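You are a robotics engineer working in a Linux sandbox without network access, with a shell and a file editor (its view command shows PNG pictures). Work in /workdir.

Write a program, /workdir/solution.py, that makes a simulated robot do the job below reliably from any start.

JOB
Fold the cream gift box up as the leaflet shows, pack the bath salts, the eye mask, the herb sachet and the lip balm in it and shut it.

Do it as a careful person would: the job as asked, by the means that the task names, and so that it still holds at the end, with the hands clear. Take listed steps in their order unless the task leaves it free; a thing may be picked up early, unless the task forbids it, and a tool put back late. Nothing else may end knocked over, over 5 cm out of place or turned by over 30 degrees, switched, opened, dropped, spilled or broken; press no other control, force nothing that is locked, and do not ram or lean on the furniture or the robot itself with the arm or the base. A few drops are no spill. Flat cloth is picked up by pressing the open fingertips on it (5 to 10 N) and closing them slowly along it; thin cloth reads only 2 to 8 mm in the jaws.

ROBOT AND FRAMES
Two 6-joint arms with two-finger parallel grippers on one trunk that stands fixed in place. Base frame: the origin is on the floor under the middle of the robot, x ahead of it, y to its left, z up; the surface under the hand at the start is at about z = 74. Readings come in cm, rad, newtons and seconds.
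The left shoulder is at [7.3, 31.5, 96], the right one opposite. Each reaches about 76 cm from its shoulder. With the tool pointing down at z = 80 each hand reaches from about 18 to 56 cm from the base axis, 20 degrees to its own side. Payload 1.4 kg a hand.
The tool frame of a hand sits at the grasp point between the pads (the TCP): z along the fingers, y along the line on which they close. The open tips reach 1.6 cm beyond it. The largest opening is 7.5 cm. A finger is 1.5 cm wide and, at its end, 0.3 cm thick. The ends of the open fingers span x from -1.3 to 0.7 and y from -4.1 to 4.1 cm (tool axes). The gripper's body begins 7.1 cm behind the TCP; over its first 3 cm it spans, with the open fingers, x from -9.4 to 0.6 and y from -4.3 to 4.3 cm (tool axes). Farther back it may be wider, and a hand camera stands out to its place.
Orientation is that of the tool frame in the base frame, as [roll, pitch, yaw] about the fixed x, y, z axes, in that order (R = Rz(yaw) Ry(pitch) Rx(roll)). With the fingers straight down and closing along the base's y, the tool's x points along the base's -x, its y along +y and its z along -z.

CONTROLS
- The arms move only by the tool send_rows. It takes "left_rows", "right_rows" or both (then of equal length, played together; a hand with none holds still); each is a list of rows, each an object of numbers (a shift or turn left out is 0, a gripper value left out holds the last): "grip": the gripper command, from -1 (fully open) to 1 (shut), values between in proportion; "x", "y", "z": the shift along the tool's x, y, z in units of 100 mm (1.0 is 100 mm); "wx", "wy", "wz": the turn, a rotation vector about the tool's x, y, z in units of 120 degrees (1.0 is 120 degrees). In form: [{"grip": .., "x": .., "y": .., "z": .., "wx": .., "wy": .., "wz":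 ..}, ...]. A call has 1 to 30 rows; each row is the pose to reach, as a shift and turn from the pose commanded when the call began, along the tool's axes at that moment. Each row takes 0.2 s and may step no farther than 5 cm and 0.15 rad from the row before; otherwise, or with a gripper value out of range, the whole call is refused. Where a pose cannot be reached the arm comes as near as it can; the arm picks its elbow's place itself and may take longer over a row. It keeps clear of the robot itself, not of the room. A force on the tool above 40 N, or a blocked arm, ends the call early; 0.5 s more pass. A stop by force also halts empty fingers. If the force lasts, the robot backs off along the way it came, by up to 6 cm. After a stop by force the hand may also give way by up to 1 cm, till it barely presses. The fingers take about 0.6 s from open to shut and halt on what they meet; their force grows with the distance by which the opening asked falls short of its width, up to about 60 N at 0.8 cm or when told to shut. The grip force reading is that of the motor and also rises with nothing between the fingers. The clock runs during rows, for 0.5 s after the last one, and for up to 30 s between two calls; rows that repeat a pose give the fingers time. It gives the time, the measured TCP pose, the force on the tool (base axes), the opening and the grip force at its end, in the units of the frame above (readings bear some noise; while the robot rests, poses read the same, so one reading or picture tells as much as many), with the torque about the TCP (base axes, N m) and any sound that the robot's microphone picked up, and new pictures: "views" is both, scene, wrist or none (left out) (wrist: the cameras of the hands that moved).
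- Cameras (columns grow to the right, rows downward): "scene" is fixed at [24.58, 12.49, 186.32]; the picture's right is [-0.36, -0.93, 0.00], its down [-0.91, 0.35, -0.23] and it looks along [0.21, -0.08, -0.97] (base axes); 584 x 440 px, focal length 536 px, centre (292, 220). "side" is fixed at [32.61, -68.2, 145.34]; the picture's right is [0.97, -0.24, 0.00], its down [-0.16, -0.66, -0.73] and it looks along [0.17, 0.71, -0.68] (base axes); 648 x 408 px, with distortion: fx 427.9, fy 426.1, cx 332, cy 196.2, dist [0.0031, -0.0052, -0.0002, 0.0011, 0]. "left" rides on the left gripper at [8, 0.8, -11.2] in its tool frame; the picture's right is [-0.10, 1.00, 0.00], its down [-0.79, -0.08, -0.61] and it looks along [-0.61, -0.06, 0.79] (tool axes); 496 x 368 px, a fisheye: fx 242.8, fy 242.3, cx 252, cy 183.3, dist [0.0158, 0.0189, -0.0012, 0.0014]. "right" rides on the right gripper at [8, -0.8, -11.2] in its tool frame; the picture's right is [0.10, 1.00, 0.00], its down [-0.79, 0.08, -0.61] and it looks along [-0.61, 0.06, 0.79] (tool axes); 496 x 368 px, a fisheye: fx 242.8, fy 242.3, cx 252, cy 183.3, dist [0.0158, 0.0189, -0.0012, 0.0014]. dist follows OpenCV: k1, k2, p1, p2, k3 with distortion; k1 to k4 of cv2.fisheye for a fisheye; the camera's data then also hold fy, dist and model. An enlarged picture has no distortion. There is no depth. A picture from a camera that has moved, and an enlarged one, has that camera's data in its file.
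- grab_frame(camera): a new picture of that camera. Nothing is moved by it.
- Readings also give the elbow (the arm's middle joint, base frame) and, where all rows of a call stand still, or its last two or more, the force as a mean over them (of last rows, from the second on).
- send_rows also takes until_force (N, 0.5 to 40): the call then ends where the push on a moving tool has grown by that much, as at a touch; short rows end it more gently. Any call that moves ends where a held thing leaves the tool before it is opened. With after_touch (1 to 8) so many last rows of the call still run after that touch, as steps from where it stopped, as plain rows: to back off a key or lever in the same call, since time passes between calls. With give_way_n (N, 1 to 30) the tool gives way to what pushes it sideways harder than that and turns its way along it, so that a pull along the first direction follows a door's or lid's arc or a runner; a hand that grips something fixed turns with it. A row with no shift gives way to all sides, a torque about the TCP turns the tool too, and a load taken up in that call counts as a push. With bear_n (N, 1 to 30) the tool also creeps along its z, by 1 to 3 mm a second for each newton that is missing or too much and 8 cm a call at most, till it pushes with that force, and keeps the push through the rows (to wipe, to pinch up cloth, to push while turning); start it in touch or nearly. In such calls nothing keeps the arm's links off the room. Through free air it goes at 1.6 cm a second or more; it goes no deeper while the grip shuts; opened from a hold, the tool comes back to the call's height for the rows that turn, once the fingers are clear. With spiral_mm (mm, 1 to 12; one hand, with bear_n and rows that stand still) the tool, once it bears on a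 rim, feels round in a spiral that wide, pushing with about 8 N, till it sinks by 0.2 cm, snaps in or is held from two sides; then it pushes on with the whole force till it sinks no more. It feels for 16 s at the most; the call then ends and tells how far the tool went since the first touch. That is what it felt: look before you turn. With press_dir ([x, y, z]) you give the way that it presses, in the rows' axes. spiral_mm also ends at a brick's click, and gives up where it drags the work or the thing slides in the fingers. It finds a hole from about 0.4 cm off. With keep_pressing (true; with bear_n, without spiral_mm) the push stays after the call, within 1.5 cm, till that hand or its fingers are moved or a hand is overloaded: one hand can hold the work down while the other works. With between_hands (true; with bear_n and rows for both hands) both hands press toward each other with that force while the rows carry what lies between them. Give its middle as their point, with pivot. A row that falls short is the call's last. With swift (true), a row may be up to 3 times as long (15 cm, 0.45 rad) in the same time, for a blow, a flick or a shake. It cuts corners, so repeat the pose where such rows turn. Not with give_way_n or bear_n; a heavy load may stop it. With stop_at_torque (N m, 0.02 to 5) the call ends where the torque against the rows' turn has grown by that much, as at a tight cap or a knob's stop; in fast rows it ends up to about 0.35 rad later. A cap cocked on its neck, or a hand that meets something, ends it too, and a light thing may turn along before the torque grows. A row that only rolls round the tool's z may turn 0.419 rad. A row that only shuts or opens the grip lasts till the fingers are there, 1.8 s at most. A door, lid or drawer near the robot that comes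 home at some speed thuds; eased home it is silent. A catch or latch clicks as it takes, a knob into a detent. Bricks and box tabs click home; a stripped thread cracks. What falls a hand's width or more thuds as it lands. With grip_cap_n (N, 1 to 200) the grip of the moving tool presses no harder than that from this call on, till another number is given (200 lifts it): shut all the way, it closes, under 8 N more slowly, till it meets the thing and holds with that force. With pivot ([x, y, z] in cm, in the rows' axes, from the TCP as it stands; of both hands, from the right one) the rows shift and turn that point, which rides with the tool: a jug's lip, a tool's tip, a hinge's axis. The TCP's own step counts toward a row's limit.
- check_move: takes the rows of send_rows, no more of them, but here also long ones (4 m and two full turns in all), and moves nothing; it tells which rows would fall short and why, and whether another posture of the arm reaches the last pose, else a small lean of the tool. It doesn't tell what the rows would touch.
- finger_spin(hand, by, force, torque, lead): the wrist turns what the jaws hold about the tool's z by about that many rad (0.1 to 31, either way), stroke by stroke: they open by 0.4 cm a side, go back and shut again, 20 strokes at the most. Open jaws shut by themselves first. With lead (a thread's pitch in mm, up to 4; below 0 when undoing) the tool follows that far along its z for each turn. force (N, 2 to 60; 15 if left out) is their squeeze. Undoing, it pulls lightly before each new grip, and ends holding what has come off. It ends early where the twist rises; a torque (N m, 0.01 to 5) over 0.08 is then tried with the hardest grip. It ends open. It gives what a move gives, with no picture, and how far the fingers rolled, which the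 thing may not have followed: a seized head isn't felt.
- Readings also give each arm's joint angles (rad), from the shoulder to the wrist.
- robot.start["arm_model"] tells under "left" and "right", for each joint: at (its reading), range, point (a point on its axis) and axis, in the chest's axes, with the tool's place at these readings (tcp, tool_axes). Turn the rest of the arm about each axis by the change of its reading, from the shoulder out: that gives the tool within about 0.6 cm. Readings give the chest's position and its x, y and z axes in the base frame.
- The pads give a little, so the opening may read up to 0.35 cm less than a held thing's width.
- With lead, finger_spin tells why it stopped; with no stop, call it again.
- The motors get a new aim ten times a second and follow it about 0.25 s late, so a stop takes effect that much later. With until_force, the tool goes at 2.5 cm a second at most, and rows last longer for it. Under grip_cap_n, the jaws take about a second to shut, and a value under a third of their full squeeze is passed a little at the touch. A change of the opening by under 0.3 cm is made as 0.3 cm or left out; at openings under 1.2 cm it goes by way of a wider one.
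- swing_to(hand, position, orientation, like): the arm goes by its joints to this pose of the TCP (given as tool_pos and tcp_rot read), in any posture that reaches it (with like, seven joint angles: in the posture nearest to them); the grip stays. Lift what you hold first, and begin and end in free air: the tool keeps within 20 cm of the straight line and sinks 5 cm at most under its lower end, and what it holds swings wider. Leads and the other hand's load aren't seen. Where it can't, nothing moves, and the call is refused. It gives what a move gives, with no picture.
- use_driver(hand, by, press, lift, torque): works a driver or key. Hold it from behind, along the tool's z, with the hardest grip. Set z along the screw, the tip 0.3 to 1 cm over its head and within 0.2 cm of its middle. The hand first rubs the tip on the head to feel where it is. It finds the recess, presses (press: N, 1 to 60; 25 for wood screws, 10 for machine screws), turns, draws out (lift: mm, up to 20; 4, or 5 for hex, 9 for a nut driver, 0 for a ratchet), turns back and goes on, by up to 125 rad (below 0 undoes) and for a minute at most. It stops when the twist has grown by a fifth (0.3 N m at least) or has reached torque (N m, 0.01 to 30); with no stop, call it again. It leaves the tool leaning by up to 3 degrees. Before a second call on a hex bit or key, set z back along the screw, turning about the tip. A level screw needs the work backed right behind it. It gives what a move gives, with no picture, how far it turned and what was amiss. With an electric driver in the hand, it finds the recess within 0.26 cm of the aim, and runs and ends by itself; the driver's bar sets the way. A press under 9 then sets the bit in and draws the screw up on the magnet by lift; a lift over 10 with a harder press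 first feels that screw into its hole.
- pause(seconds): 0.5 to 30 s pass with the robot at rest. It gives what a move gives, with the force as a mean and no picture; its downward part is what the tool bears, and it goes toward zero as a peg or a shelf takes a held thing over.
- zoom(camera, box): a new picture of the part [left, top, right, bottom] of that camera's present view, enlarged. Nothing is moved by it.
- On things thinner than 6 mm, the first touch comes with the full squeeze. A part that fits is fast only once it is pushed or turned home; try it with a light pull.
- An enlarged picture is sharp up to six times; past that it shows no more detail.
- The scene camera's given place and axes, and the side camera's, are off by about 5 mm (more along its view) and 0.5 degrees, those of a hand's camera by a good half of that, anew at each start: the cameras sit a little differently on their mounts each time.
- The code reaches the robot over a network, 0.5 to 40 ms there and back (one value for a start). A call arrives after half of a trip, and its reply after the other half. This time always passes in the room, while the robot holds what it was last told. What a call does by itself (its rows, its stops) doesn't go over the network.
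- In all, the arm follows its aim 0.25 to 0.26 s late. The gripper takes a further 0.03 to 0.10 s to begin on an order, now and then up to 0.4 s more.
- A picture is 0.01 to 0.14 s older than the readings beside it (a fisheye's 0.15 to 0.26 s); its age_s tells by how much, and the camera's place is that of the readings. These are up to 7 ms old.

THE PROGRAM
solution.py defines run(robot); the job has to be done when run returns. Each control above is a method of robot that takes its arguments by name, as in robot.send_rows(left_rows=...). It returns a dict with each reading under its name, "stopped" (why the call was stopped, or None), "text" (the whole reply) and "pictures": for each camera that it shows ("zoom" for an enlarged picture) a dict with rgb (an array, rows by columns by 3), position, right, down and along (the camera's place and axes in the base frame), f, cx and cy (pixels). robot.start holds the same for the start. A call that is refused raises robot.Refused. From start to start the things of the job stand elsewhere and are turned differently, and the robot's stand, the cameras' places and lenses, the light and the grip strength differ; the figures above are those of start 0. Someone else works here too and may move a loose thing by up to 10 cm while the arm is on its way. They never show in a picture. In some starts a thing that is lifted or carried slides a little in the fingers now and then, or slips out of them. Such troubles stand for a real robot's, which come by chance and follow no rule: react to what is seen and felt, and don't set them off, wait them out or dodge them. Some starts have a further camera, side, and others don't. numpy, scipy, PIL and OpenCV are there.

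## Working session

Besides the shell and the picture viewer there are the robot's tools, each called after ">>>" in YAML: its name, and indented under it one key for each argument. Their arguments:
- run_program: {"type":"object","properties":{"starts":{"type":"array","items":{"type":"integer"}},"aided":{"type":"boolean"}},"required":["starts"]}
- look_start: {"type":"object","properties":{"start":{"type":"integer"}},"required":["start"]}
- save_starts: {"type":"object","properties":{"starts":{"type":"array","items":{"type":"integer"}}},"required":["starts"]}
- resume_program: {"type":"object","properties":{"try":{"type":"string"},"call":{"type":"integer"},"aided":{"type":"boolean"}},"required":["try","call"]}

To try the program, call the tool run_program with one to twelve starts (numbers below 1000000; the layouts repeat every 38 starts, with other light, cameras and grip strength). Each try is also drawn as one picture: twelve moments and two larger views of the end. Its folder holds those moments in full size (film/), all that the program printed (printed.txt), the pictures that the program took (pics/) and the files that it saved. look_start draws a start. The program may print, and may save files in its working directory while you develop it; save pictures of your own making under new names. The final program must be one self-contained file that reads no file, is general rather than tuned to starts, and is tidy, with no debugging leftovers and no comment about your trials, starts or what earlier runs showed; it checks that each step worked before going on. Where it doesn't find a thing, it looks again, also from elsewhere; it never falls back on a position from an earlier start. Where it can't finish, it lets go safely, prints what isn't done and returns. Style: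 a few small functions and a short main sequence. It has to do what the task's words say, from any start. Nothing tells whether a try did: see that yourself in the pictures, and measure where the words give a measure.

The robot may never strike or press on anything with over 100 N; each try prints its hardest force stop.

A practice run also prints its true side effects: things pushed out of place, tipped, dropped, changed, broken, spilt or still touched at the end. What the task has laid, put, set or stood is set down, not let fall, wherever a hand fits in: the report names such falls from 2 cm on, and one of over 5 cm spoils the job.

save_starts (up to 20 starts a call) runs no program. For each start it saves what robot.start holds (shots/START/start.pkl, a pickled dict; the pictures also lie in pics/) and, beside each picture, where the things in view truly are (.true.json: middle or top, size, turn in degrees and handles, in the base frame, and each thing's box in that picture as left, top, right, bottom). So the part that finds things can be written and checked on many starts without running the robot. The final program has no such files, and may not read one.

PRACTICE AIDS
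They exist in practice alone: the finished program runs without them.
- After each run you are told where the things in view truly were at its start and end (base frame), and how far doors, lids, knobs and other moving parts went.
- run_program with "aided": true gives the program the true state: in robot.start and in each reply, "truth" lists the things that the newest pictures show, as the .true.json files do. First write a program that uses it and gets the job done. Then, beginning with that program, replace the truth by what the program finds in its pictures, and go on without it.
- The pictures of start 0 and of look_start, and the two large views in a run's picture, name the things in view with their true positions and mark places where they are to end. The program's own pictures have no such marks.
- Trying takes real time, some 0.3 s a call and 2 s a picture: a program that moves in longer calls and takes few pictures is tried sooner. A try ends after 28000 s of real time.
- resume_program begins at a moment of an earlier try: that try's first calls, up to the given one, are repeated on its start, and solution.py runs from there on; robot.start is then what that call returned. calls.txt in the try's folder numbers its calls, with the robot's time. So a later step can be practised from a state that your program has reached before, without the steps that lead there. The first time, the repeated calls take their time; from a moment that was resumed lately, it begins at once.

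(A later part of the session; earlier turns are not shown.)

```bash
cd /workdir && export OMP_NUM_THREADS=1 OPENBLAS_NUM_THREADS=1; cat src/place.py; for s in 51 76 107 100; do echo == $s; python3 tools/sh.py 99 $s | head -48; done
```

```text
# ---------------------------------------------------------------- putting the box where the hands have room

EASY = 4.0          # a plan that costs less is good enough
DRAG_FORCE = 8.0


class NoRoom(Trouble):
    pass


@contextmanager
def supposing(work, place):
    """Lets the box stand elsewhere, in thought."""
    index, real = work.belief.index["box"], work.belief["box"]
    work.belief.x[index] = place
    yield
    work.belief.x[index] = real


def clearance(work, points, place):
    """The least by which the card is clear of things and of the trunk, and its middle behind the table's edge."""
    points = carry(placed(place), points)
    return min(gap_between(np.pad(points, ((0, 0), (0, 1))), work.things) - 1.5, points[:, 0].min() - TRUNK_FRONT - 1.5,
               points[:, 0].mean() - work.edge - 3, place[0] - work.edge - 4)


def walls_up(work):
    return [name for name in SIDES if work.belief.angles[name] > 60]


def free_places(work, liked):
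    """Places to which the box can be slid, those near the one liked or its mirror image first. A flat blank keeps its turn."""
    here, points, places = work.belief["box"], work.card(), []
    for x, y, yaw in (liked, (liked[0], -liked[1], 180 - liked[2])):
        more = 3 * (1 - np.cos(here[3] - np.radians(yaw))) if walls_up(work) else 5 * (y > 0)
        turns = np.radians(yaw + np.arange(-45, 46, 15)) if walls_up(work) else here[3:]
        for ahead, aside, turned in product(max(-3, work.edge + 4.2 - x) + np.arange(0, 19, 3), range(-24, 13, 4), turns):
            cost = more + np.hypot(ahead, aside / 2) + 8 * (1 - np.cos(turned - np.radians(yaw))) ** 0.5
            places.append((cost, x + ahead, y + aside, here[2], here[3] + (turned - here[3] + np.pi) % (2 * np.pi) - np.pi))
    least = min(clearance(work, points, here) - 0.3, 0)
    return (place for place in np.array(sorted(places))[:, 1:] if clearance(work, points, place) > 0
            and all(clearance(work, points, on_way) > least for on_way in np.linspace(here, place, 12)))


def holds(work):
    """Ways to take hold of the box, with their cost: jaws on a side wall, or else a finger on the floor."""
    now = work.belief.angles
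    if walls_up(work):
        return [(abs(spot) / 20 + (slant / 30) ** 2, wall_hold(name, 86, spot, slant, camera))
                for name, spot, slant, camera in product(walls_up(work), WALL_SPOTS, (0, -20, 20), (1, -1))]
    return [((tilt / 50) ** 2 + np.hypot(*spot) / 30, Step(rigid(lean(way, tilt, way + camera), [*spot, CARD]), 0.0, now, -np.eye(3), DRAG_FORCE))
            for spot, way, tilt, camera in product(((0, 0), (0, -5), (0, 5), (5, 0)), range(0, 360, 45), (8, 25), (0, 90, -90))]


def slide(work, place):
    """Slides the box towards a place, as far as one hand can with one hold."""
    here, gripped = work.belief["box"], bool(walls_up(work))

    def cost(option, budget):
        arm, step, part = option
        total = 0.0
        for at in np.linspace(here + part * (place - here), here, 4):
            with supposing(work, at):
                total = max(total, stroke_cost(work, arm, [step, drawn_back(step)], PANELS)[0])
            if total > min(budget, UNFIT):
                return np.inf
        return total

    best, _ = cheapest([(so_far + 6 * (1 - part), (arm, step, part)) for so_far, step in holds(work)
                        for arm in work.arms for part in (1.0, 0.6, 0.3)], cost)
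    if not best:
        raise Trouble("no hand can move the box")
    arm, step, part = best
    park(work, arm.partner)
    travel(work, arm, work.belief.box @ drawn_back(step).pose, 3.5 * gripped)
    aim(work, arm)
    here = work.belief["box"]
    arm.move(work.belief.box @ step.pose, pace=1.0)
    push = np.zeros(3) if gripped else DRAG_FORCE * (0.5 * unit((place - here)[:3] * [1, 1, 0]) - UP)
    arm.grip(0, hold=1) if gripped else arm.press(push * UP)
    held, start = inverse(work.belief.box) @ arm.goal, arm.pose
    arm.follow([arm.wanted] * 2, push=push)
    arm.move(*[placed(at) @ held for at in np.linspace(here, here + part * (place - here), 9)[1:]], pace=1.2, push=push, hold=2)
    end = arm.goal[:3, 3] + start[:3, 3] - carry(work.belief.box, held[:3, 3])
    for _ in range(2):
        arm.shift(np.clip(end - arm.pose[:3, 3], -1.5, 1.5) * [1, 1, 0], pace=0.5, push=push)
    box = arm.pose @ inverse(start) @ work.belief.box
    turned = rotvec(box[:3, :3] @ work.belief.box[:3, :3].T)[2] * gripped
    work.belief.assume("box", [*box[:2, 3], here[2], here[3] + turned], [1.0, 1.0, 0.05, 0.06])
    arm.grip(3.0, hold=1) if gripped else arm.follow([arm.wanted] * 3)
    arm.move(arm.goal @ rigid(np.eye(3), -4 * UP), pace=1.5)
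    look(work, arm)
    return part == 1


def bring(work, place):
    let_go(work)
    for attempt in range(5):
        if slide(work, place):
            return
    raise Trouble("the box doesn't get to its place")


def with_room(work, liked, plan):
    """plan() gives a cost and what is to be done; if that is too awkward where the box stands, the box is moved first."""
    for attempt in range(4):
        cost, *found = plan()
        if cost < EASY * (1 + attempt) and cost < UNFIT:
            return found
        let_go(work)
        lowest, best = min(cost - 1, UNFIT), None
        for k, place in enumerate(islice(free_places(work, liked), 200)):
            with supposing(work, place):
                lowest, best = min((lowest, best), (plan()[0], place), key=lambda pair: pair[0])
            if lowest < min(0.75 * EASY + k / 15, UNFIT) or k >= 60 and lowest < UNFIT:
                break
        if best is not None:
            bring(work, best)
        elif cost < UNFIT:
            return plan()[1:]
        else:
            break
    raise NoRoom("the hands find no room for it")
== 51
746 15 28 62 | r 0.1 38.7 20.4 F 0 0 d 32.3 | l -1.8 -10.0 3.1 F 0 0 box -0.0
755 23 28 62 | r -1.1 14.9 4.0 F -3 1 d 3.2 | l -1.9 -8.1 3.2 F 0 0 box -0.1
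758 33 31 62 | r -1.2 13.9 5.3 F -3 0 d 3.2 | l -1.9 -7.8 3.2 F 0 0 box -0.4
761 43 36 62 | r -1.2 12.6 6.4 F -3 -0 d 3.1 | l -1.9 -7.8 3.2 F 0 0 box -0.4
764 54 41 62 | r -1.3 11.1 7.0 F -4 -1 d 3.0 | l -1.9 -7.8 3.2 F 0 0 box -0.4
767 64 44 62 | r -1.1 9.9 7.0 F -4 -1 d 2.4 | l -1.9 -7.7 3.2 F 0 0 box -0.5
769 74 45 62 | r -1.2 8.6 7.3 F -4 -1 d 2.5 | l -1.9 -7.7 3.2 F 0 0 box -0.5
771 82 46 62 | r -1.2 7.5 7.2 F -4 -2 d 2.5 | l -1.9 -7.7 3.2 F 0 0 box -0.5
773 90 48 62 | r -1.2 6.4 6.9 F -4 -3 d 2.4 | l -1.9 -7.7 3.2 F 0 0 box -0.5
774 90 57 62 | r -1.2 6.1 6.6 F -3 -4 d 2.4 | l -1.9 -7.7 3.2 F 0 0 box -0.5
775 90 74 62 | r -1.1 6.7 5.7 F -2 -2 d 1.3 | l -1.9 -7.5 3.2 F 0 0 box -0.7
781 90 64 62 | r -1.5 6.5 5.6 F -3 -1 d 1.5 | l -2.2 -8.6 10.8 F 0 0 box -2.1
790 85 72 78 | r -1.5 5.0 5.5 F -2 -1 d 3.4 | l -1.7 -7.1 8.4 F 2 -0 box 0.1
792 85 74 88 | r -1.4 4.4 5.5 F -2 -1 d 4.0 | l -1.5 -6.7 8.3 F 3 1 box 0.8
796 90 78 63 | r -1.3 3.4 4.8 F -3 -3 d 4.5 | l -1.7 -6.5 8.8 F 4 -0 box 1.5
798 90 85 45 | r -1.3 3.4 4.8 F -3 -3 d 4.5 | l -1.0 -5.7 6.3 F 4 -2 box 1.5
805 90 85 44 | r -1.2 3.3 4.7 F -2 -3 d 4.6 | l -1.7 -9.2 6.4 F 0 0 box 0.8
810 90 87 27 | r -1.2 3.3 4.7 F -2 -3 d 4.6 | l -1.6 -5.2 5.9 F 0 -4 box 0.8
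811 90 86 30 | r -1.2 3.3 4.7 F -2 -3 d 4.6 | l -1.4 -5.2 6.0 F 0 0 box 0.8
814 90 86 38 | r -1.2 3.2 4.6 F 0 0 d 4.6 | l -0.5 -8.3 8.0 F 0 0 box 0.8
815 86 78 52 | r -0.2 5.1 7.6 F 0 0 d 4.1 | l -0.5 -8.3 8.0 F 0 0 box 0.7
817 84 67 52 | r -0.2 5.1 7.6 F 0 0 d 4.2 | l 37.1 -38.7 19.9 F 0 0 box 0.7
818 52 52 52 | r 1.0 39.2 20.0 F 0 0 d 32.4 | l 37.1 -38.7 19.9 F 0 0 box 0.7
820 46 50 61 | r 0.4 0.0 13.8 F 0 0 d 15.2 | l 37.7 -36.8 19.9 F 0 0 box 0.0
836 57 51 60 | r 0.3 10.2 7.2 F -3 -1 d 2.9 | l 0.0 -7.9 3.3 F 0 0 box 0.0
839 66 57 60 | r 0.3 8.8 7.3 F -3 -2 d 2.9 | l 0.0 -7.9 3.3 F 0 0 box 0.0
842 77 58 60 | r 0.4 7.3 7.3 F -4 -3 d 2.9 | l 0.0 -7.9 3.3 F 0 0 box 0.0
845 87 63 60 | r 0.4 6.0 6.8 F -4 -3 d 2.8 | l 0.0 -7.9 3.3 F 0 0 box 0.0
847 85 73 60 | r -0.0 4.3 7.1 F -2 -2 d 4.6 | l 0.0 -7.9 3.3 F 0 0 box 0.0
853 91 83 56 | r 0.0 4.2 7.8 F 2 -6 d 4.6 | l 0.0 -11.5 10.8 F 0 0 box 0.0
855 91 83 55 | r 0.0 4.2 7.8 F 2 -9 d 4.6 | l 0.0 -11.5 10.8 F 0 0 box 0.0
== 76
731 17 26 61 | r -8.5 36.7 19.9 F 0 0 d 30.2 | l 46.0 -30.1 19.7 F 0 0 box 0.0
755 27 26 61 | r -0.1 14.4 4.1 F -0 1 d 2.7 | l -0.4 -8.1 3.4 F 0 0 box 0.0
758 38 28 61 | r -0.2 13.4 5.5 F -1 1 d 2.9 | l -0.3 -8.1 3.4 F 0 0 box -0.0
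761 50 34 61 | r -0.3 11.9 6.5 F -3 -0 d 2.8 | l -0.3 -8.1 3.4 F 0 0 box -0.0
764 60 38 61 | r -0.1 10.4 7.1 F -3 -2 d 2.7 | l -0.4 -8.1 3.4 F 0 0 box -0.0
767 72 39 61 | r 0.2 8.8 7.3 F -4 -2 d 2.6 | l -0.4 -8.1 3.4 F 0 0 box -0.0
770 83 40 61 | r 0.2 7.4 7.4 F -3 -3 d 2.6 | l -0.4 -8.1 3.4 F 0 0 box -0.0
774 90 57 61 | r 0.2 5.8 6.6 F -3 -4 d 2.6 | l -0.4 -8.1 3.4 F 0 0 box -0.0
775 90 69 60 | r 0.3 5.5 6.2 F -2 -2 d 2.7 | l -0.4 -8.0 3.4 F 0 0 box -0.1
791 90 68 74 | r 0.1 5.3 5.6 F -1 -2 d 2.7 | l 0.2 -7.5 8.4 F 1 -1 box 0.0
792 90 68 82 | r 0.1 5.3 5.6 F -1 -2 d 2.7 | l 0.3 -7.1 8.2 F 2 -0 box 0.0
794 85 74 90 | r 0.1 5.3 5.6 F -1 -2 d 3.1 | l -0.1 -6.0 8.7 F 3 0 box 0.0
796 85 74 98 | r 0.1 5.2 5.6 F -1 -2 d 3.2 | l -0.1 -6.0 8.2 F 4 -1 box 0.1
801 87 85 92 | r 0.3 4.6 5.0 F -3 -3 d 3.6 | l 0.3 -6.6 6.5 F 4 0 box 0.3
805 87 89 90 | r 0.3 4.7 4.6 F -2 -3 d 3.5 | l 0.4 -8.8 6.0 F 0 0 box 0.1
808 88 95 85 | r 0.3 4.7 4.6 F -2 -3 d 3.5 | l 0.1 -4.8 4.9 F 0 -4 box 0.1
809 88 95 85 | r 0.3 4.7 4.6 F -2 -3 d 3.5 | l 0.0 -4.7 4.9 F 0 -8 box 0.1
811 88 95 85 | r 0.3 4.7 4.7 F 0 0 d 3.4 | l 0.0 -4.7 4.9 F 0 -8 box 0.1
813 88 95 85 | r 1.0 5.8 10.6 F 0 0 d 6.0 | l 0.2 -4.7 4.9 F 0 0 box 0.1
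== 107
724 12 27 60 | r -8.5 36.4 19.9 F 0 0 d 30.2 | l 46.9 -29.4 19.9 F 0 0 box 0.0
748 22 28 60 | r -0.1 14.9 3.6 F -1 -0 d 2.9 | l -0.3 -7.8 3.5 F 0 0 box -0.0
751 34 36 60 | r -0.2 13.7 5.1 F -2 0 d 2.8 | l -0.4 -7.8 3.5 F 0 0 box -0.0
753 43 36 60 | r -0.2 12.8 6.0 F -2 -0 d 2.8 | l -0.4 -7.8 3.5 F 0 0 box -0.0
756 54 38 60 | r -0.1 11.4 6.8 F -3 -1 d 2.7 | l -0.4 -7.8 3.5 F 0 0 box -0.0
759 66 42 60 | r 0.1 9.7 7.3 F -4 -2 d 2.7 | l -0.4 -7.8 3.5 F 0 0 box -0.0
762 75 44 60 | r 0.0 8.4 7.5 F -4 -3 d 2.7 | l -0.5 -7.8 3.5 F 0 0 box -0.0
765 87 44 60 | r -0.0 6.9 7.3 F -3 -4 d 2.6 | l -0.5 -7.8 3.5 F 0 0 box -0.0
767 90 56 60 | r -0.0 6.0 6.7 F -3 -4 d 2.5 | l -0.5 -7.8 3.5 F 0 0 box -0.0
769 90 70 60 | r 0.1 5.4 6.3 F -2 -2 d 2.7 | l -0.5 -7.7 3.5 F 0 0 box -0.1
783 90 69 75 | r 0.3 5.2 5.6 F -1 -2 d 2.7 | l 0.2 -7.4 8.1 F 1 -0 box 0.0
784 90 69 83 | r 0.3 5.2 5.6 F -1 -2 d 2.7 | l 0.2 -7.1 7.9 F 2 -1 box 0.0
787 85 75 95 | r 0.2 5.2 5.6 F -1 -2 d 3.1 | l 0.2 -6.1 8.0 F 3 -1 box -0.0
793 87 86 91 | r 0.3 4.7 5.0 F -3 -3 d 3.5 | l 0.5 -6.6 6.3 F 4 1 box 0.2
797 87 90 89 | r 0.2 4.8 4.7 F -2 -3 d 3.4 | l 0.3 -8.6 6.2 F 0 0 box -0.0
802 88 95 85 | r 0.2 4.8 4.7 F -2 -3 d 3.4 | l 0.2 -4.8 4.9 F 0 -4 box -0.0
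803 88 95 85 | r 0.2 4.8 4.7 F -2 -3 d 3.4 | l 0.2 -4.8 4.9 F 0 -8 box -0.0
805 88 95 85 | r 0.3 4.8 4.6 F 0 0 d 3.4 | l 0.2 -4.8 4.9 F 0 -8 box -0.0
807 88 95 85 | r 1.2 5.6 10.6 F 0 0 d 6.1 | l 0.3 -4.7 4.9 F 0 0 box -0.0
== 100
778 13 26 61 | r -7.8 38.1 19.9 F 0 0 d 31.5 | l 49.5 -26.0 19.8 F 0 0 box -0.0
830 23 25 61 | r 0.2 14.6 3.9 F -1 0 d 2.8 | l 0.2 -8.4 3.1 F 0 0 box -0.0
833 33 30 61 | r 0.1 13.6 5.2 F -2 0 d 2.8 | l 0.3 -8.4 3.1 F 0 0 box -0.0
835 41 31 61 | r 0.1 12.6 6.1 F -2 -0 d 2.9 | l 0.3 -8.4 3.1 F 0 0 box 0.0
838 51 34 61 | r 0.2 11.5 6.8 F -3 -1 d 2.9 | l 0.2 -8.3 3.1 F 0 0 box -0.0
841 60 39 61 | r 0.3 10.0 7.3 F -4 -2 d 3.0 | l 0.2 -8.4 3.1 F 0 0 box -0.0
844 72 43 61 | r 0.5 8.4 7.3 F -4 -2 d 2.7 | l 0.2 -8.4 3.1 F 0 0 box -0.0
847 83 43 61 | r 0.5 6.9 7.2 F -4 -3 d 2.7 | l 0.2 -8.4 3.1 F 0 0 box -0.0
850 90 53 61 | r 0.4 5.7 6.7 F -3 -4 d 2.8 | l 0.2 -8.4 3.1 F 0 0 box -0.0
851 90 68 61 | r 0.3 5.8 6.2 F -2 -2 d 2.3 | l 0.2 -8.1 3.1 F 0 0 box -0.3
866 90 66 71 | r 0.1 5.4 5.6 F -1 -2 d 2.5 | l 0.0 -7.8 8.9 F 1 -1 box 0.1
868 90 66 84 | r 0.1 5.4 5.6 F -1 -2 d 2.6 | l 0.0 -7.1 8.6 F 2 -0 box 0.1
870 85 73 93 | r 0.1 5.1 5.6 F -1 -2 d 3.3 | l -0.1 -6.2 8.7 F 3 -0 box 0.4
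875 86 83 92 | r 0.4 4.7 4.9 F -3 -3 d 3.5 | l -0.2 -6.5 7.5 F 4 0 box 0.4
882 87 90 89 | r 0.2 4.7 4.5 F -2 -3 d 3.5 | l 0.0 -8.8 6.2 F 0 0 box 0.3
885 88 95 85 | r 0.2 4.7 4.5 F -2 -3 d 3.5 | l 0.5 -4.5 4.7 F 0 -4 box 0.3
886 88 95 85 | r 0.2 4.7 4.5 F -2 -3 d 3.5 | l 0.4 -4.7 4.8 F 0 -8 box 0.3
```

```bash
cd /workdir && cat src/watch.py src/body.py; cat tools/t6.py tools/sub.py
```

```text
# ---------------------------------------------------------------- keeping track by the cameras

STANCES = (((0, 0, 14), 140, 15, 160, OPEN), ((4, 2, 7), 120, 35, 120, 0), ((-5, 2, 7), 70, 20, 70, 0))


def seen(work, pic, arm=None):
    blockers = np.vstack([arm_balls(each.hand, each.q + work.belief[each.hand], each.width) for each in work.arms])
    return View(work.belief, pic, arm, blockers, work.tints.get(arm and arm.hand, 0.0), work.edge)


def hand_view(work, arm):
    work.belief.stray(arm.hand)
    return seen(work, work.robot.grab_frame(camera=arm.hand)["pictures"][arm.hand], arm)


def box_view(work):
    """The scene camera's picture, enlarged round the box."""
    pic, points = work.scene, carry(work.belief.box, work.card())
    middle, size = (points.min(0) + points.max(0)) / 2, 2 * np.array([pic["cx"], pic["cy"]])
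    part = size * min(1.0, (np.ptp(points, axis=0).max() / 2 + 26) * pic["f"] / np.linalg.norm(middle - pic["position"]) / size[1])
    corner = np.clip(pixels(pic, carry(inverse(camera_pose(pic)), middle)) - part / 2, 0, size - part)
    return seen(work, work.robot.zoom(camera="scene", box=[int(v) for v in (*corner, *(corner + part))])["pictures"]["zoom"])


def locate(work, views):
    """Fits the box to pictures, and searches the first one if it isn't where it was. Returns how far it has moved."""
    belief = work.belief
    belief.doubt("box", [0.2, 0.2, 0, 0.015])
    (x, y, _, yaw), was, before = belief["box"], belief.box, (belief.x.copy(), belief.P.copy())
    share = np.mean([fit_box(view) for view in views])
    if share < 0.65:
        unmoved, (belief.x, belief.P), near = (belief.x, belief.P), before, np.arange(-12, 13, 2)
        belief.assume("box", find_box(views[0], x + near, y + near, np.degrees(yaw) + np.arange(-30, 31, 10)), [1.0, 1.0, 0.05, 0.06])
        if np.mean([fit_box(view) for view in views]) < share + 0.1:
            belief.x, belief.P = unmoved
    return np.dot(apart(was, belief.box), (1, 12))


def aim(work, arm):
    """Corrects where a hand is taken to be beside the box, by a picture from where it stands."""
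    if locate(work, [box_view(work), hand_view(work, arm)]) > 2.5:
        raise Trouble("the box has been moved")


def read_box(work, views):
    """The front wall's top is too narrow to be read."""
    work.belief.doubt("creases", [0.8 * (name != "top") for name in CREASES])
    for name, angle in work.expected.items():
        work.belief.assume(name, angle, 0.2 if name == "top" else 10.0)
    locate(work, views)
    amiss = {name: work.belief.angles[name] for name, support in zip(CREASES, sum(view.support for view in views)) if support < -10}
    likely = {name: angle for name, angle in {**amiss, **work.expected}.items() if name != "top"}
    if likely:
        read_creases(work.belief, views, likely)
        locate(work, views)


def look(work, arm=None, away=False):
    """Finds where the box is, and how far the creases that were worked on, or are amiss, have come.
    The arm's camera helps; then that arm may go away, out of the scene camera's view."""
    views = [hand_view(work, arm)] if arm else []
    if away:
        read_box(work, [box_view(work), *views])
        park(work, arm)
    read_box(work, [box_view(work), *views])
    work.expected = {}


def hover(work, arm, spot, towards, tilt, camera, width):
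    """Brings a hand over the box, or as near to that as it can come."""
    side = SIDE[arm.hand]
    places = np.linspace(work.belief["box"][:3] + np.multiply(spot, [1, side, 1]), [29, side * 28, TABLE + 15], 13)
    pose, _ = cheapest([(k / 3, rigid(lean(side * towards, tilt, side * camera), place)) for k, place in enumerate(places)],
                       lambda pose, _: awkward(work, arm.hand, joints_for(arm.hand, pose), OPEN, work.panels({}))[0])
    travel(work, arm, pose, width)


def inspect(work):
    """A look with both hands out of the way, helped by the camera of the nearer one."""
    withdraw(work)
    read_box(work, [box_view(work)])
    arm = max(work.arms, key=lambda arm: SIDE[arm.hand] * work.belief["box"][1])
    hover(work, arm, *STANCES[0])
    look(work, arm, away=True)


def calibrate(work, arm):
    """Three pictures of the flat blank tell the joints' offsets and the hand camera's place."""
    for stance in STANCES:
        hover(work, arm, *stance)
        work.robot.pause(seconds=0.5)
        view = hand_view(work, arm)
        fit_fingertips(view)
        locate(work, [box_view(work), view])
    park(work, arm)


def table_views(work):
    """Pictures of the table: the scene camera's, then the hands' from one place after another."""
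    withdraw(work)
    yield seen(work, work.robot.grab_frame(camera="scene")["pictures"]["scene"])
    for arm, (x, y, camera) in product(work.arms, ((33, 22, 180), (40, 30, 135), (30, 0, 150))):
        with suppress(Trouble):
            travel(work, arm, rigid(lean(180, 10, SIDE[arm.hand] * camera), [x, SIDE[arm.hand] * y, TABLE + 20]), OPEN)
        yield hand_view(work, arm)


def seek_box(work, views):
    belief = work.belief
    for view in views:
        before = belief.x.copy(), belief.P.copy()
        belief.assume("box", find_box(view, work.edge + np.arange(3, 40, 3), range(-45, 25, 3), range(0, 360, 15)), SPREAD["box"])
        if fit_box(view) > 0.5:
            return
        belief.x, belief.P = before
    raise Trouble("the box isn't to be found")


def seek_gifts(work, names):
    for view in table_views(work):
        found = {name: find_gift(view, name, work.ground) for name in names}
        work.gifts.update({name: place for name, place in found.items() if place is not None})
        names = [name for name in names if found[name] is None]
        if not names:
            return
    raise Trouble(f"the {names[0]} isn't to be found")


def see_gift(work, view, name):
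    """Brings a gift's place up to date, and tells how far off it was."""
    was, place = work.gifts[name], find_gift(view, name, work.ground)
    if place is None:
        seek_gifts(work, [name])
        return np.inf
    work.gifts[name] = np.array([*place[:3], was[3] + (place[3] - was[3] + np.pi / 2) % np.pi - np.pi / 2])
    return np.linalg.norm((work.gifts[name] - was) * [1, 1, 1, 3])


def survey(work):
    """Finds the table's edge and colour, the leaflet and the blank in the pictures from the start."""
    pictures = work.robot.start["pictures"]
    work.scene = pictures["scene"]
    work.edge = table_edge(seen(work, work.scene))
    for arm in (None, *work.arms):
        work.tints[arm and arm.hand] = table_tint(seen(work, pictures[arm.hand if arm else "scene"], arm), work.edge)
    view = seen(work, work.scene)
    work.things = find_leaflet(view, work.edge)
    seek_box(work, chain([view], table_views(work)))


def get_ready(work):
    for arm in work.arms:
        park(work, arm)
    for arm in work.arms:
        calibrate(work, arm)
    seek_gifts(work, list(GIFTS))
    row = np.array(list(work.gifts.values()))[:, :2]
    along = np.linalg.svd(row - row.mean(0))[2][0]
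    work.board = placed([*row.mean(0), TABLE, np.arctan2(-along[0], along[1])])
    balls = carry(work.board, plane(np.linspace(-4.5, 4.5, 4), np.linspace(-13, 13, 11), BOARD[2]).reshape(-1, 3))
    work.things = np.vstack([work.things, np.pad(balls, ((0, 0), (0, 1)), constant_values=2.0)])


# ---------------------------------------------------------------- keeping clear; bulk is told as balls: x, y, z, radius

def beads(a, b, count):
    return np.linspace(a, b, count).tolist()


FINGER = np.array(beads([0.2, 0.3, -1.6, 0.4], [-1.6, 0.3, -1.6, 0.4], 3)
                  + beads([0.0, 0.5, -3.0, 0.6], [-2.8, 0.5, -3.0, 0.6], 3)
                  + beads([-0.3, 0.9, -4.8, 0.9], [-4.2, 0.9, -4.8, 0.9], 4)
                  + beads([-0.6, 1.2, -7.0, 1.3], [-8.2, 1.2, -7.2, 1.3], 5))
PALM = np.array([[x, y, -9.8, 1.9] for x in (-1.2, -4.4, -7.6) for y in (-2.7, 0, 2.7)]
                + beads([-4.4, 0, -13.0, 3.5], [-4.4, 0, -16.0, 3.5], 2)
                + beads([0.5, 0, -13.0, 1.2], [5.5, 0, -13.2, 1.2], 3) + [[8.6, 0, -13.6, 2.2]])
UNFIT = 12.0
LINKS = 10          # how many of an arm's balls lie behind its wrist
TRUNK_FRONT, TRUNK_TOP = 15.8, 86.0
PANEL_GAPS = np.array([cv2.distanceTransform(1 - mask, cv2.DIST_L2, 5) / 10 for mask in PANEL_MASKS])


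def hand_balls(pose, width):
    finger = FINGER + [0, width / 2, 0, 0]
    balls = np.vstack([finger, finger * [1, -1, 1, 1], PALM])
    return np.column_stack([carry(pose, balls[:, :3]), balls[:, 3]])


def arm_balls(hand, q, width):
    """The fingers first, then the rest of the hand, then the links up to the shoulder."""
    pose, (_, shoulder, elbow, fore, wrist, _), axes = forward(hand, q)
    links = [[*wrist, 4.0], [*(wrist + 5.0 * SIDE[hand] * axes[4]), 4.6], *beads([*fore, 4.8], [*(elbow + 3 * UP), 6.4], 6),
             *beads([*elbow, 5.0], [*shoulder, 5.0], 5)[1:]]
    return np.vstack([hand_balls(pose, width), links])


def gap_between(a, b):
    return (cdist(a[:, :3], b[:, :3]) - a[:, 3:] - b[:, 3]).min(initial=np.inf)


def gaps_to_ledge(balls, facing, front, top):
    """For the table or the trunk, whose front faces along x (1) or against it (-1)."""
    return np.hypot(np.maximum(facing * (balls[:, 0] - front), 0), np.maximum(balls[:, 2] - top, 0)) - balls[:, 3]


def gaps_to_panels(balls, poses):
    local = (balls[:, :3] - poses[:, None, :3, 3]) @ poses[:, :3, :3]
    cell = np.clip((local[..., :2] + 35) * 10, 0, 699).astype(int)
    beside = PANEL_GAPS[np.arange(len(poses))[:, None] % len(PANELS), cell[..., 1], cell[..., 0]] + np.maximum(local[..., 1] - 35, 0)
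    return np.hypot(beside, np.maximum(np.abs(local[..., 2] - CARD / 2) - CARD / 2, 0)) - balls[:, 3]


def penalty(gap, least, enough):
    """Nothing with room enough, 1 at the least gap, and soon more than UNFIT below that."""
    short = max(0.0, (enough - gap) / (enough - least))
    return short ** 2 + 100 * max(0.0, short - 1)


def cheapest(options, cost):
    """Of (cost so far, option) pairs, the one that is cheapest with its further cost(option, budget); and that sum."""
    best, lowest = None, np.inf
    for so_far, option in sorted(options, key=lambda pair: pair[0]):
        if so_far >= lowest:
            break
        total = so_far + cost(option, lowest - so_far)
        if total < lowest:
            best, lowest = option, total
    return best, lowest
"""t6.py START... : dry run of the whole job with an ideal robot and ideal outcomes"""
exec(open('/workdir/tools/dry.py').read())
exec(open('/workdir/src/m1.py').read())
from multiprocessing import Pool
import io,contextlib
OUT={('back','lid','flap'):None}
def look(w,arm=None,away=False):
    if away: park(w,arm)
    e,w.expected=w.expected,{}
    if e.get('flap',0)>50 and e['back']<80: e=dict(flap=62,back=16,lid=28)
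    elif 'lid' in e and len(e)==3 and e['back']<80: e=dict(back=36,lid=25,flap=8)
    for k,v in e.items(): w.belief.assume(k,v,1)
read_box=locate=lambda w,v:0; hand_view=box_view=fit_fingertips=lambda *a:None; find_in_hand=lambda v,n,h:h
def seek_gifts(w,names):
    T={t['name']:t for c in('scene','left','right') for t in json.load(open(f'/workdir/shots/{w.s}/pics/000_{c}.true.json'))['things']}; w.robot.T.update(T)
    for n in names: w.gifts[n]=w.true_gift(n)
def see_gift(w,v,name): return 0
_pick=pick
def pick(w,arm,name,held,width): w.robot.r.thing=width; return _pick(w,arm,name,held,width)
_put=put_in
def put_in(w,arm,name,held,target): _put(w,arm,name,held,target); w.gifts[name]=np.array([*carry(w.belief.box,target[:3,3]),w.belief['box'][3]]); w.robot.r.thing=3
_latch=latch
def latch(*a): _latch(*a); return True
def is_shut(w): withdraw(w); return True
def one(s):
  with contextlib.redirect_stdout(io.StringIO()) as o:
    w=Dev(Fake(int(s))); w.s=s; w.verbose=False; t=time.time()
    for n,f in TODO:
        try: print(n); f(w)
        except Trouble as e: print('TROUBLE',n,e,w.belief['box'][[0,1,3]]*[1,1,57.3]); pickle.dump(w.state(),open(f'/tmp/dry{s}.pkl','wb')); break
        if n=='survey': print('START',s,(w.belief['box'][[0,1,3]]*[1,1,57.3]).round(),'edge',round(w.edge))
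        if n==os.environ.get('UNTIL'): break
    print('END',w.robot.n,round(w.robot.clock),round(time.time()-t))
  L=o.getvalue().split('\n'); open(f'/tmp/dry{s}.txt','w').write('\n'.join(L))
  return ' '.join(l if l[:3] in('STA','TRO','END') else '/'+next(x for x in L[k::-1] if x[:1]!=' ') for k,l in enumerate(L) if l[:3] in('STA','TRO','END') or 'slid' in l)
if __name__=='__main__':
    for r in Pool(2).imap(one,sys.argv[1:] or range(38)): print(r,flush=True)
def sub(f,a,b,n=1):
    f='/workdir/src/'+f; s=open(f).read(); assert s.count(a)>=1 and (n==0 or s.count(a)==n),(f,a,s.count(a)); open(f,'w').write(s.replace(a,b))
def redef(f,name,text):
    """replace a top-level def/class (or append)"""
    import re
    f='/workdir/src/'+f; s=open(f).read(); m=re.search(r'^(def|class) %s\b.*?(?=^\S|\Z)'%name,s,re.S|re.M)
    new=text.strip('\n')+'\n\n\n' if text.strip() else ''
    s=s[:m.start()]+new+s[m.end():] if m else s.rstrip('\n')+'\n\n\n'+new
    open(f,'w').write(s.rstrip('\n')+'\n')
```

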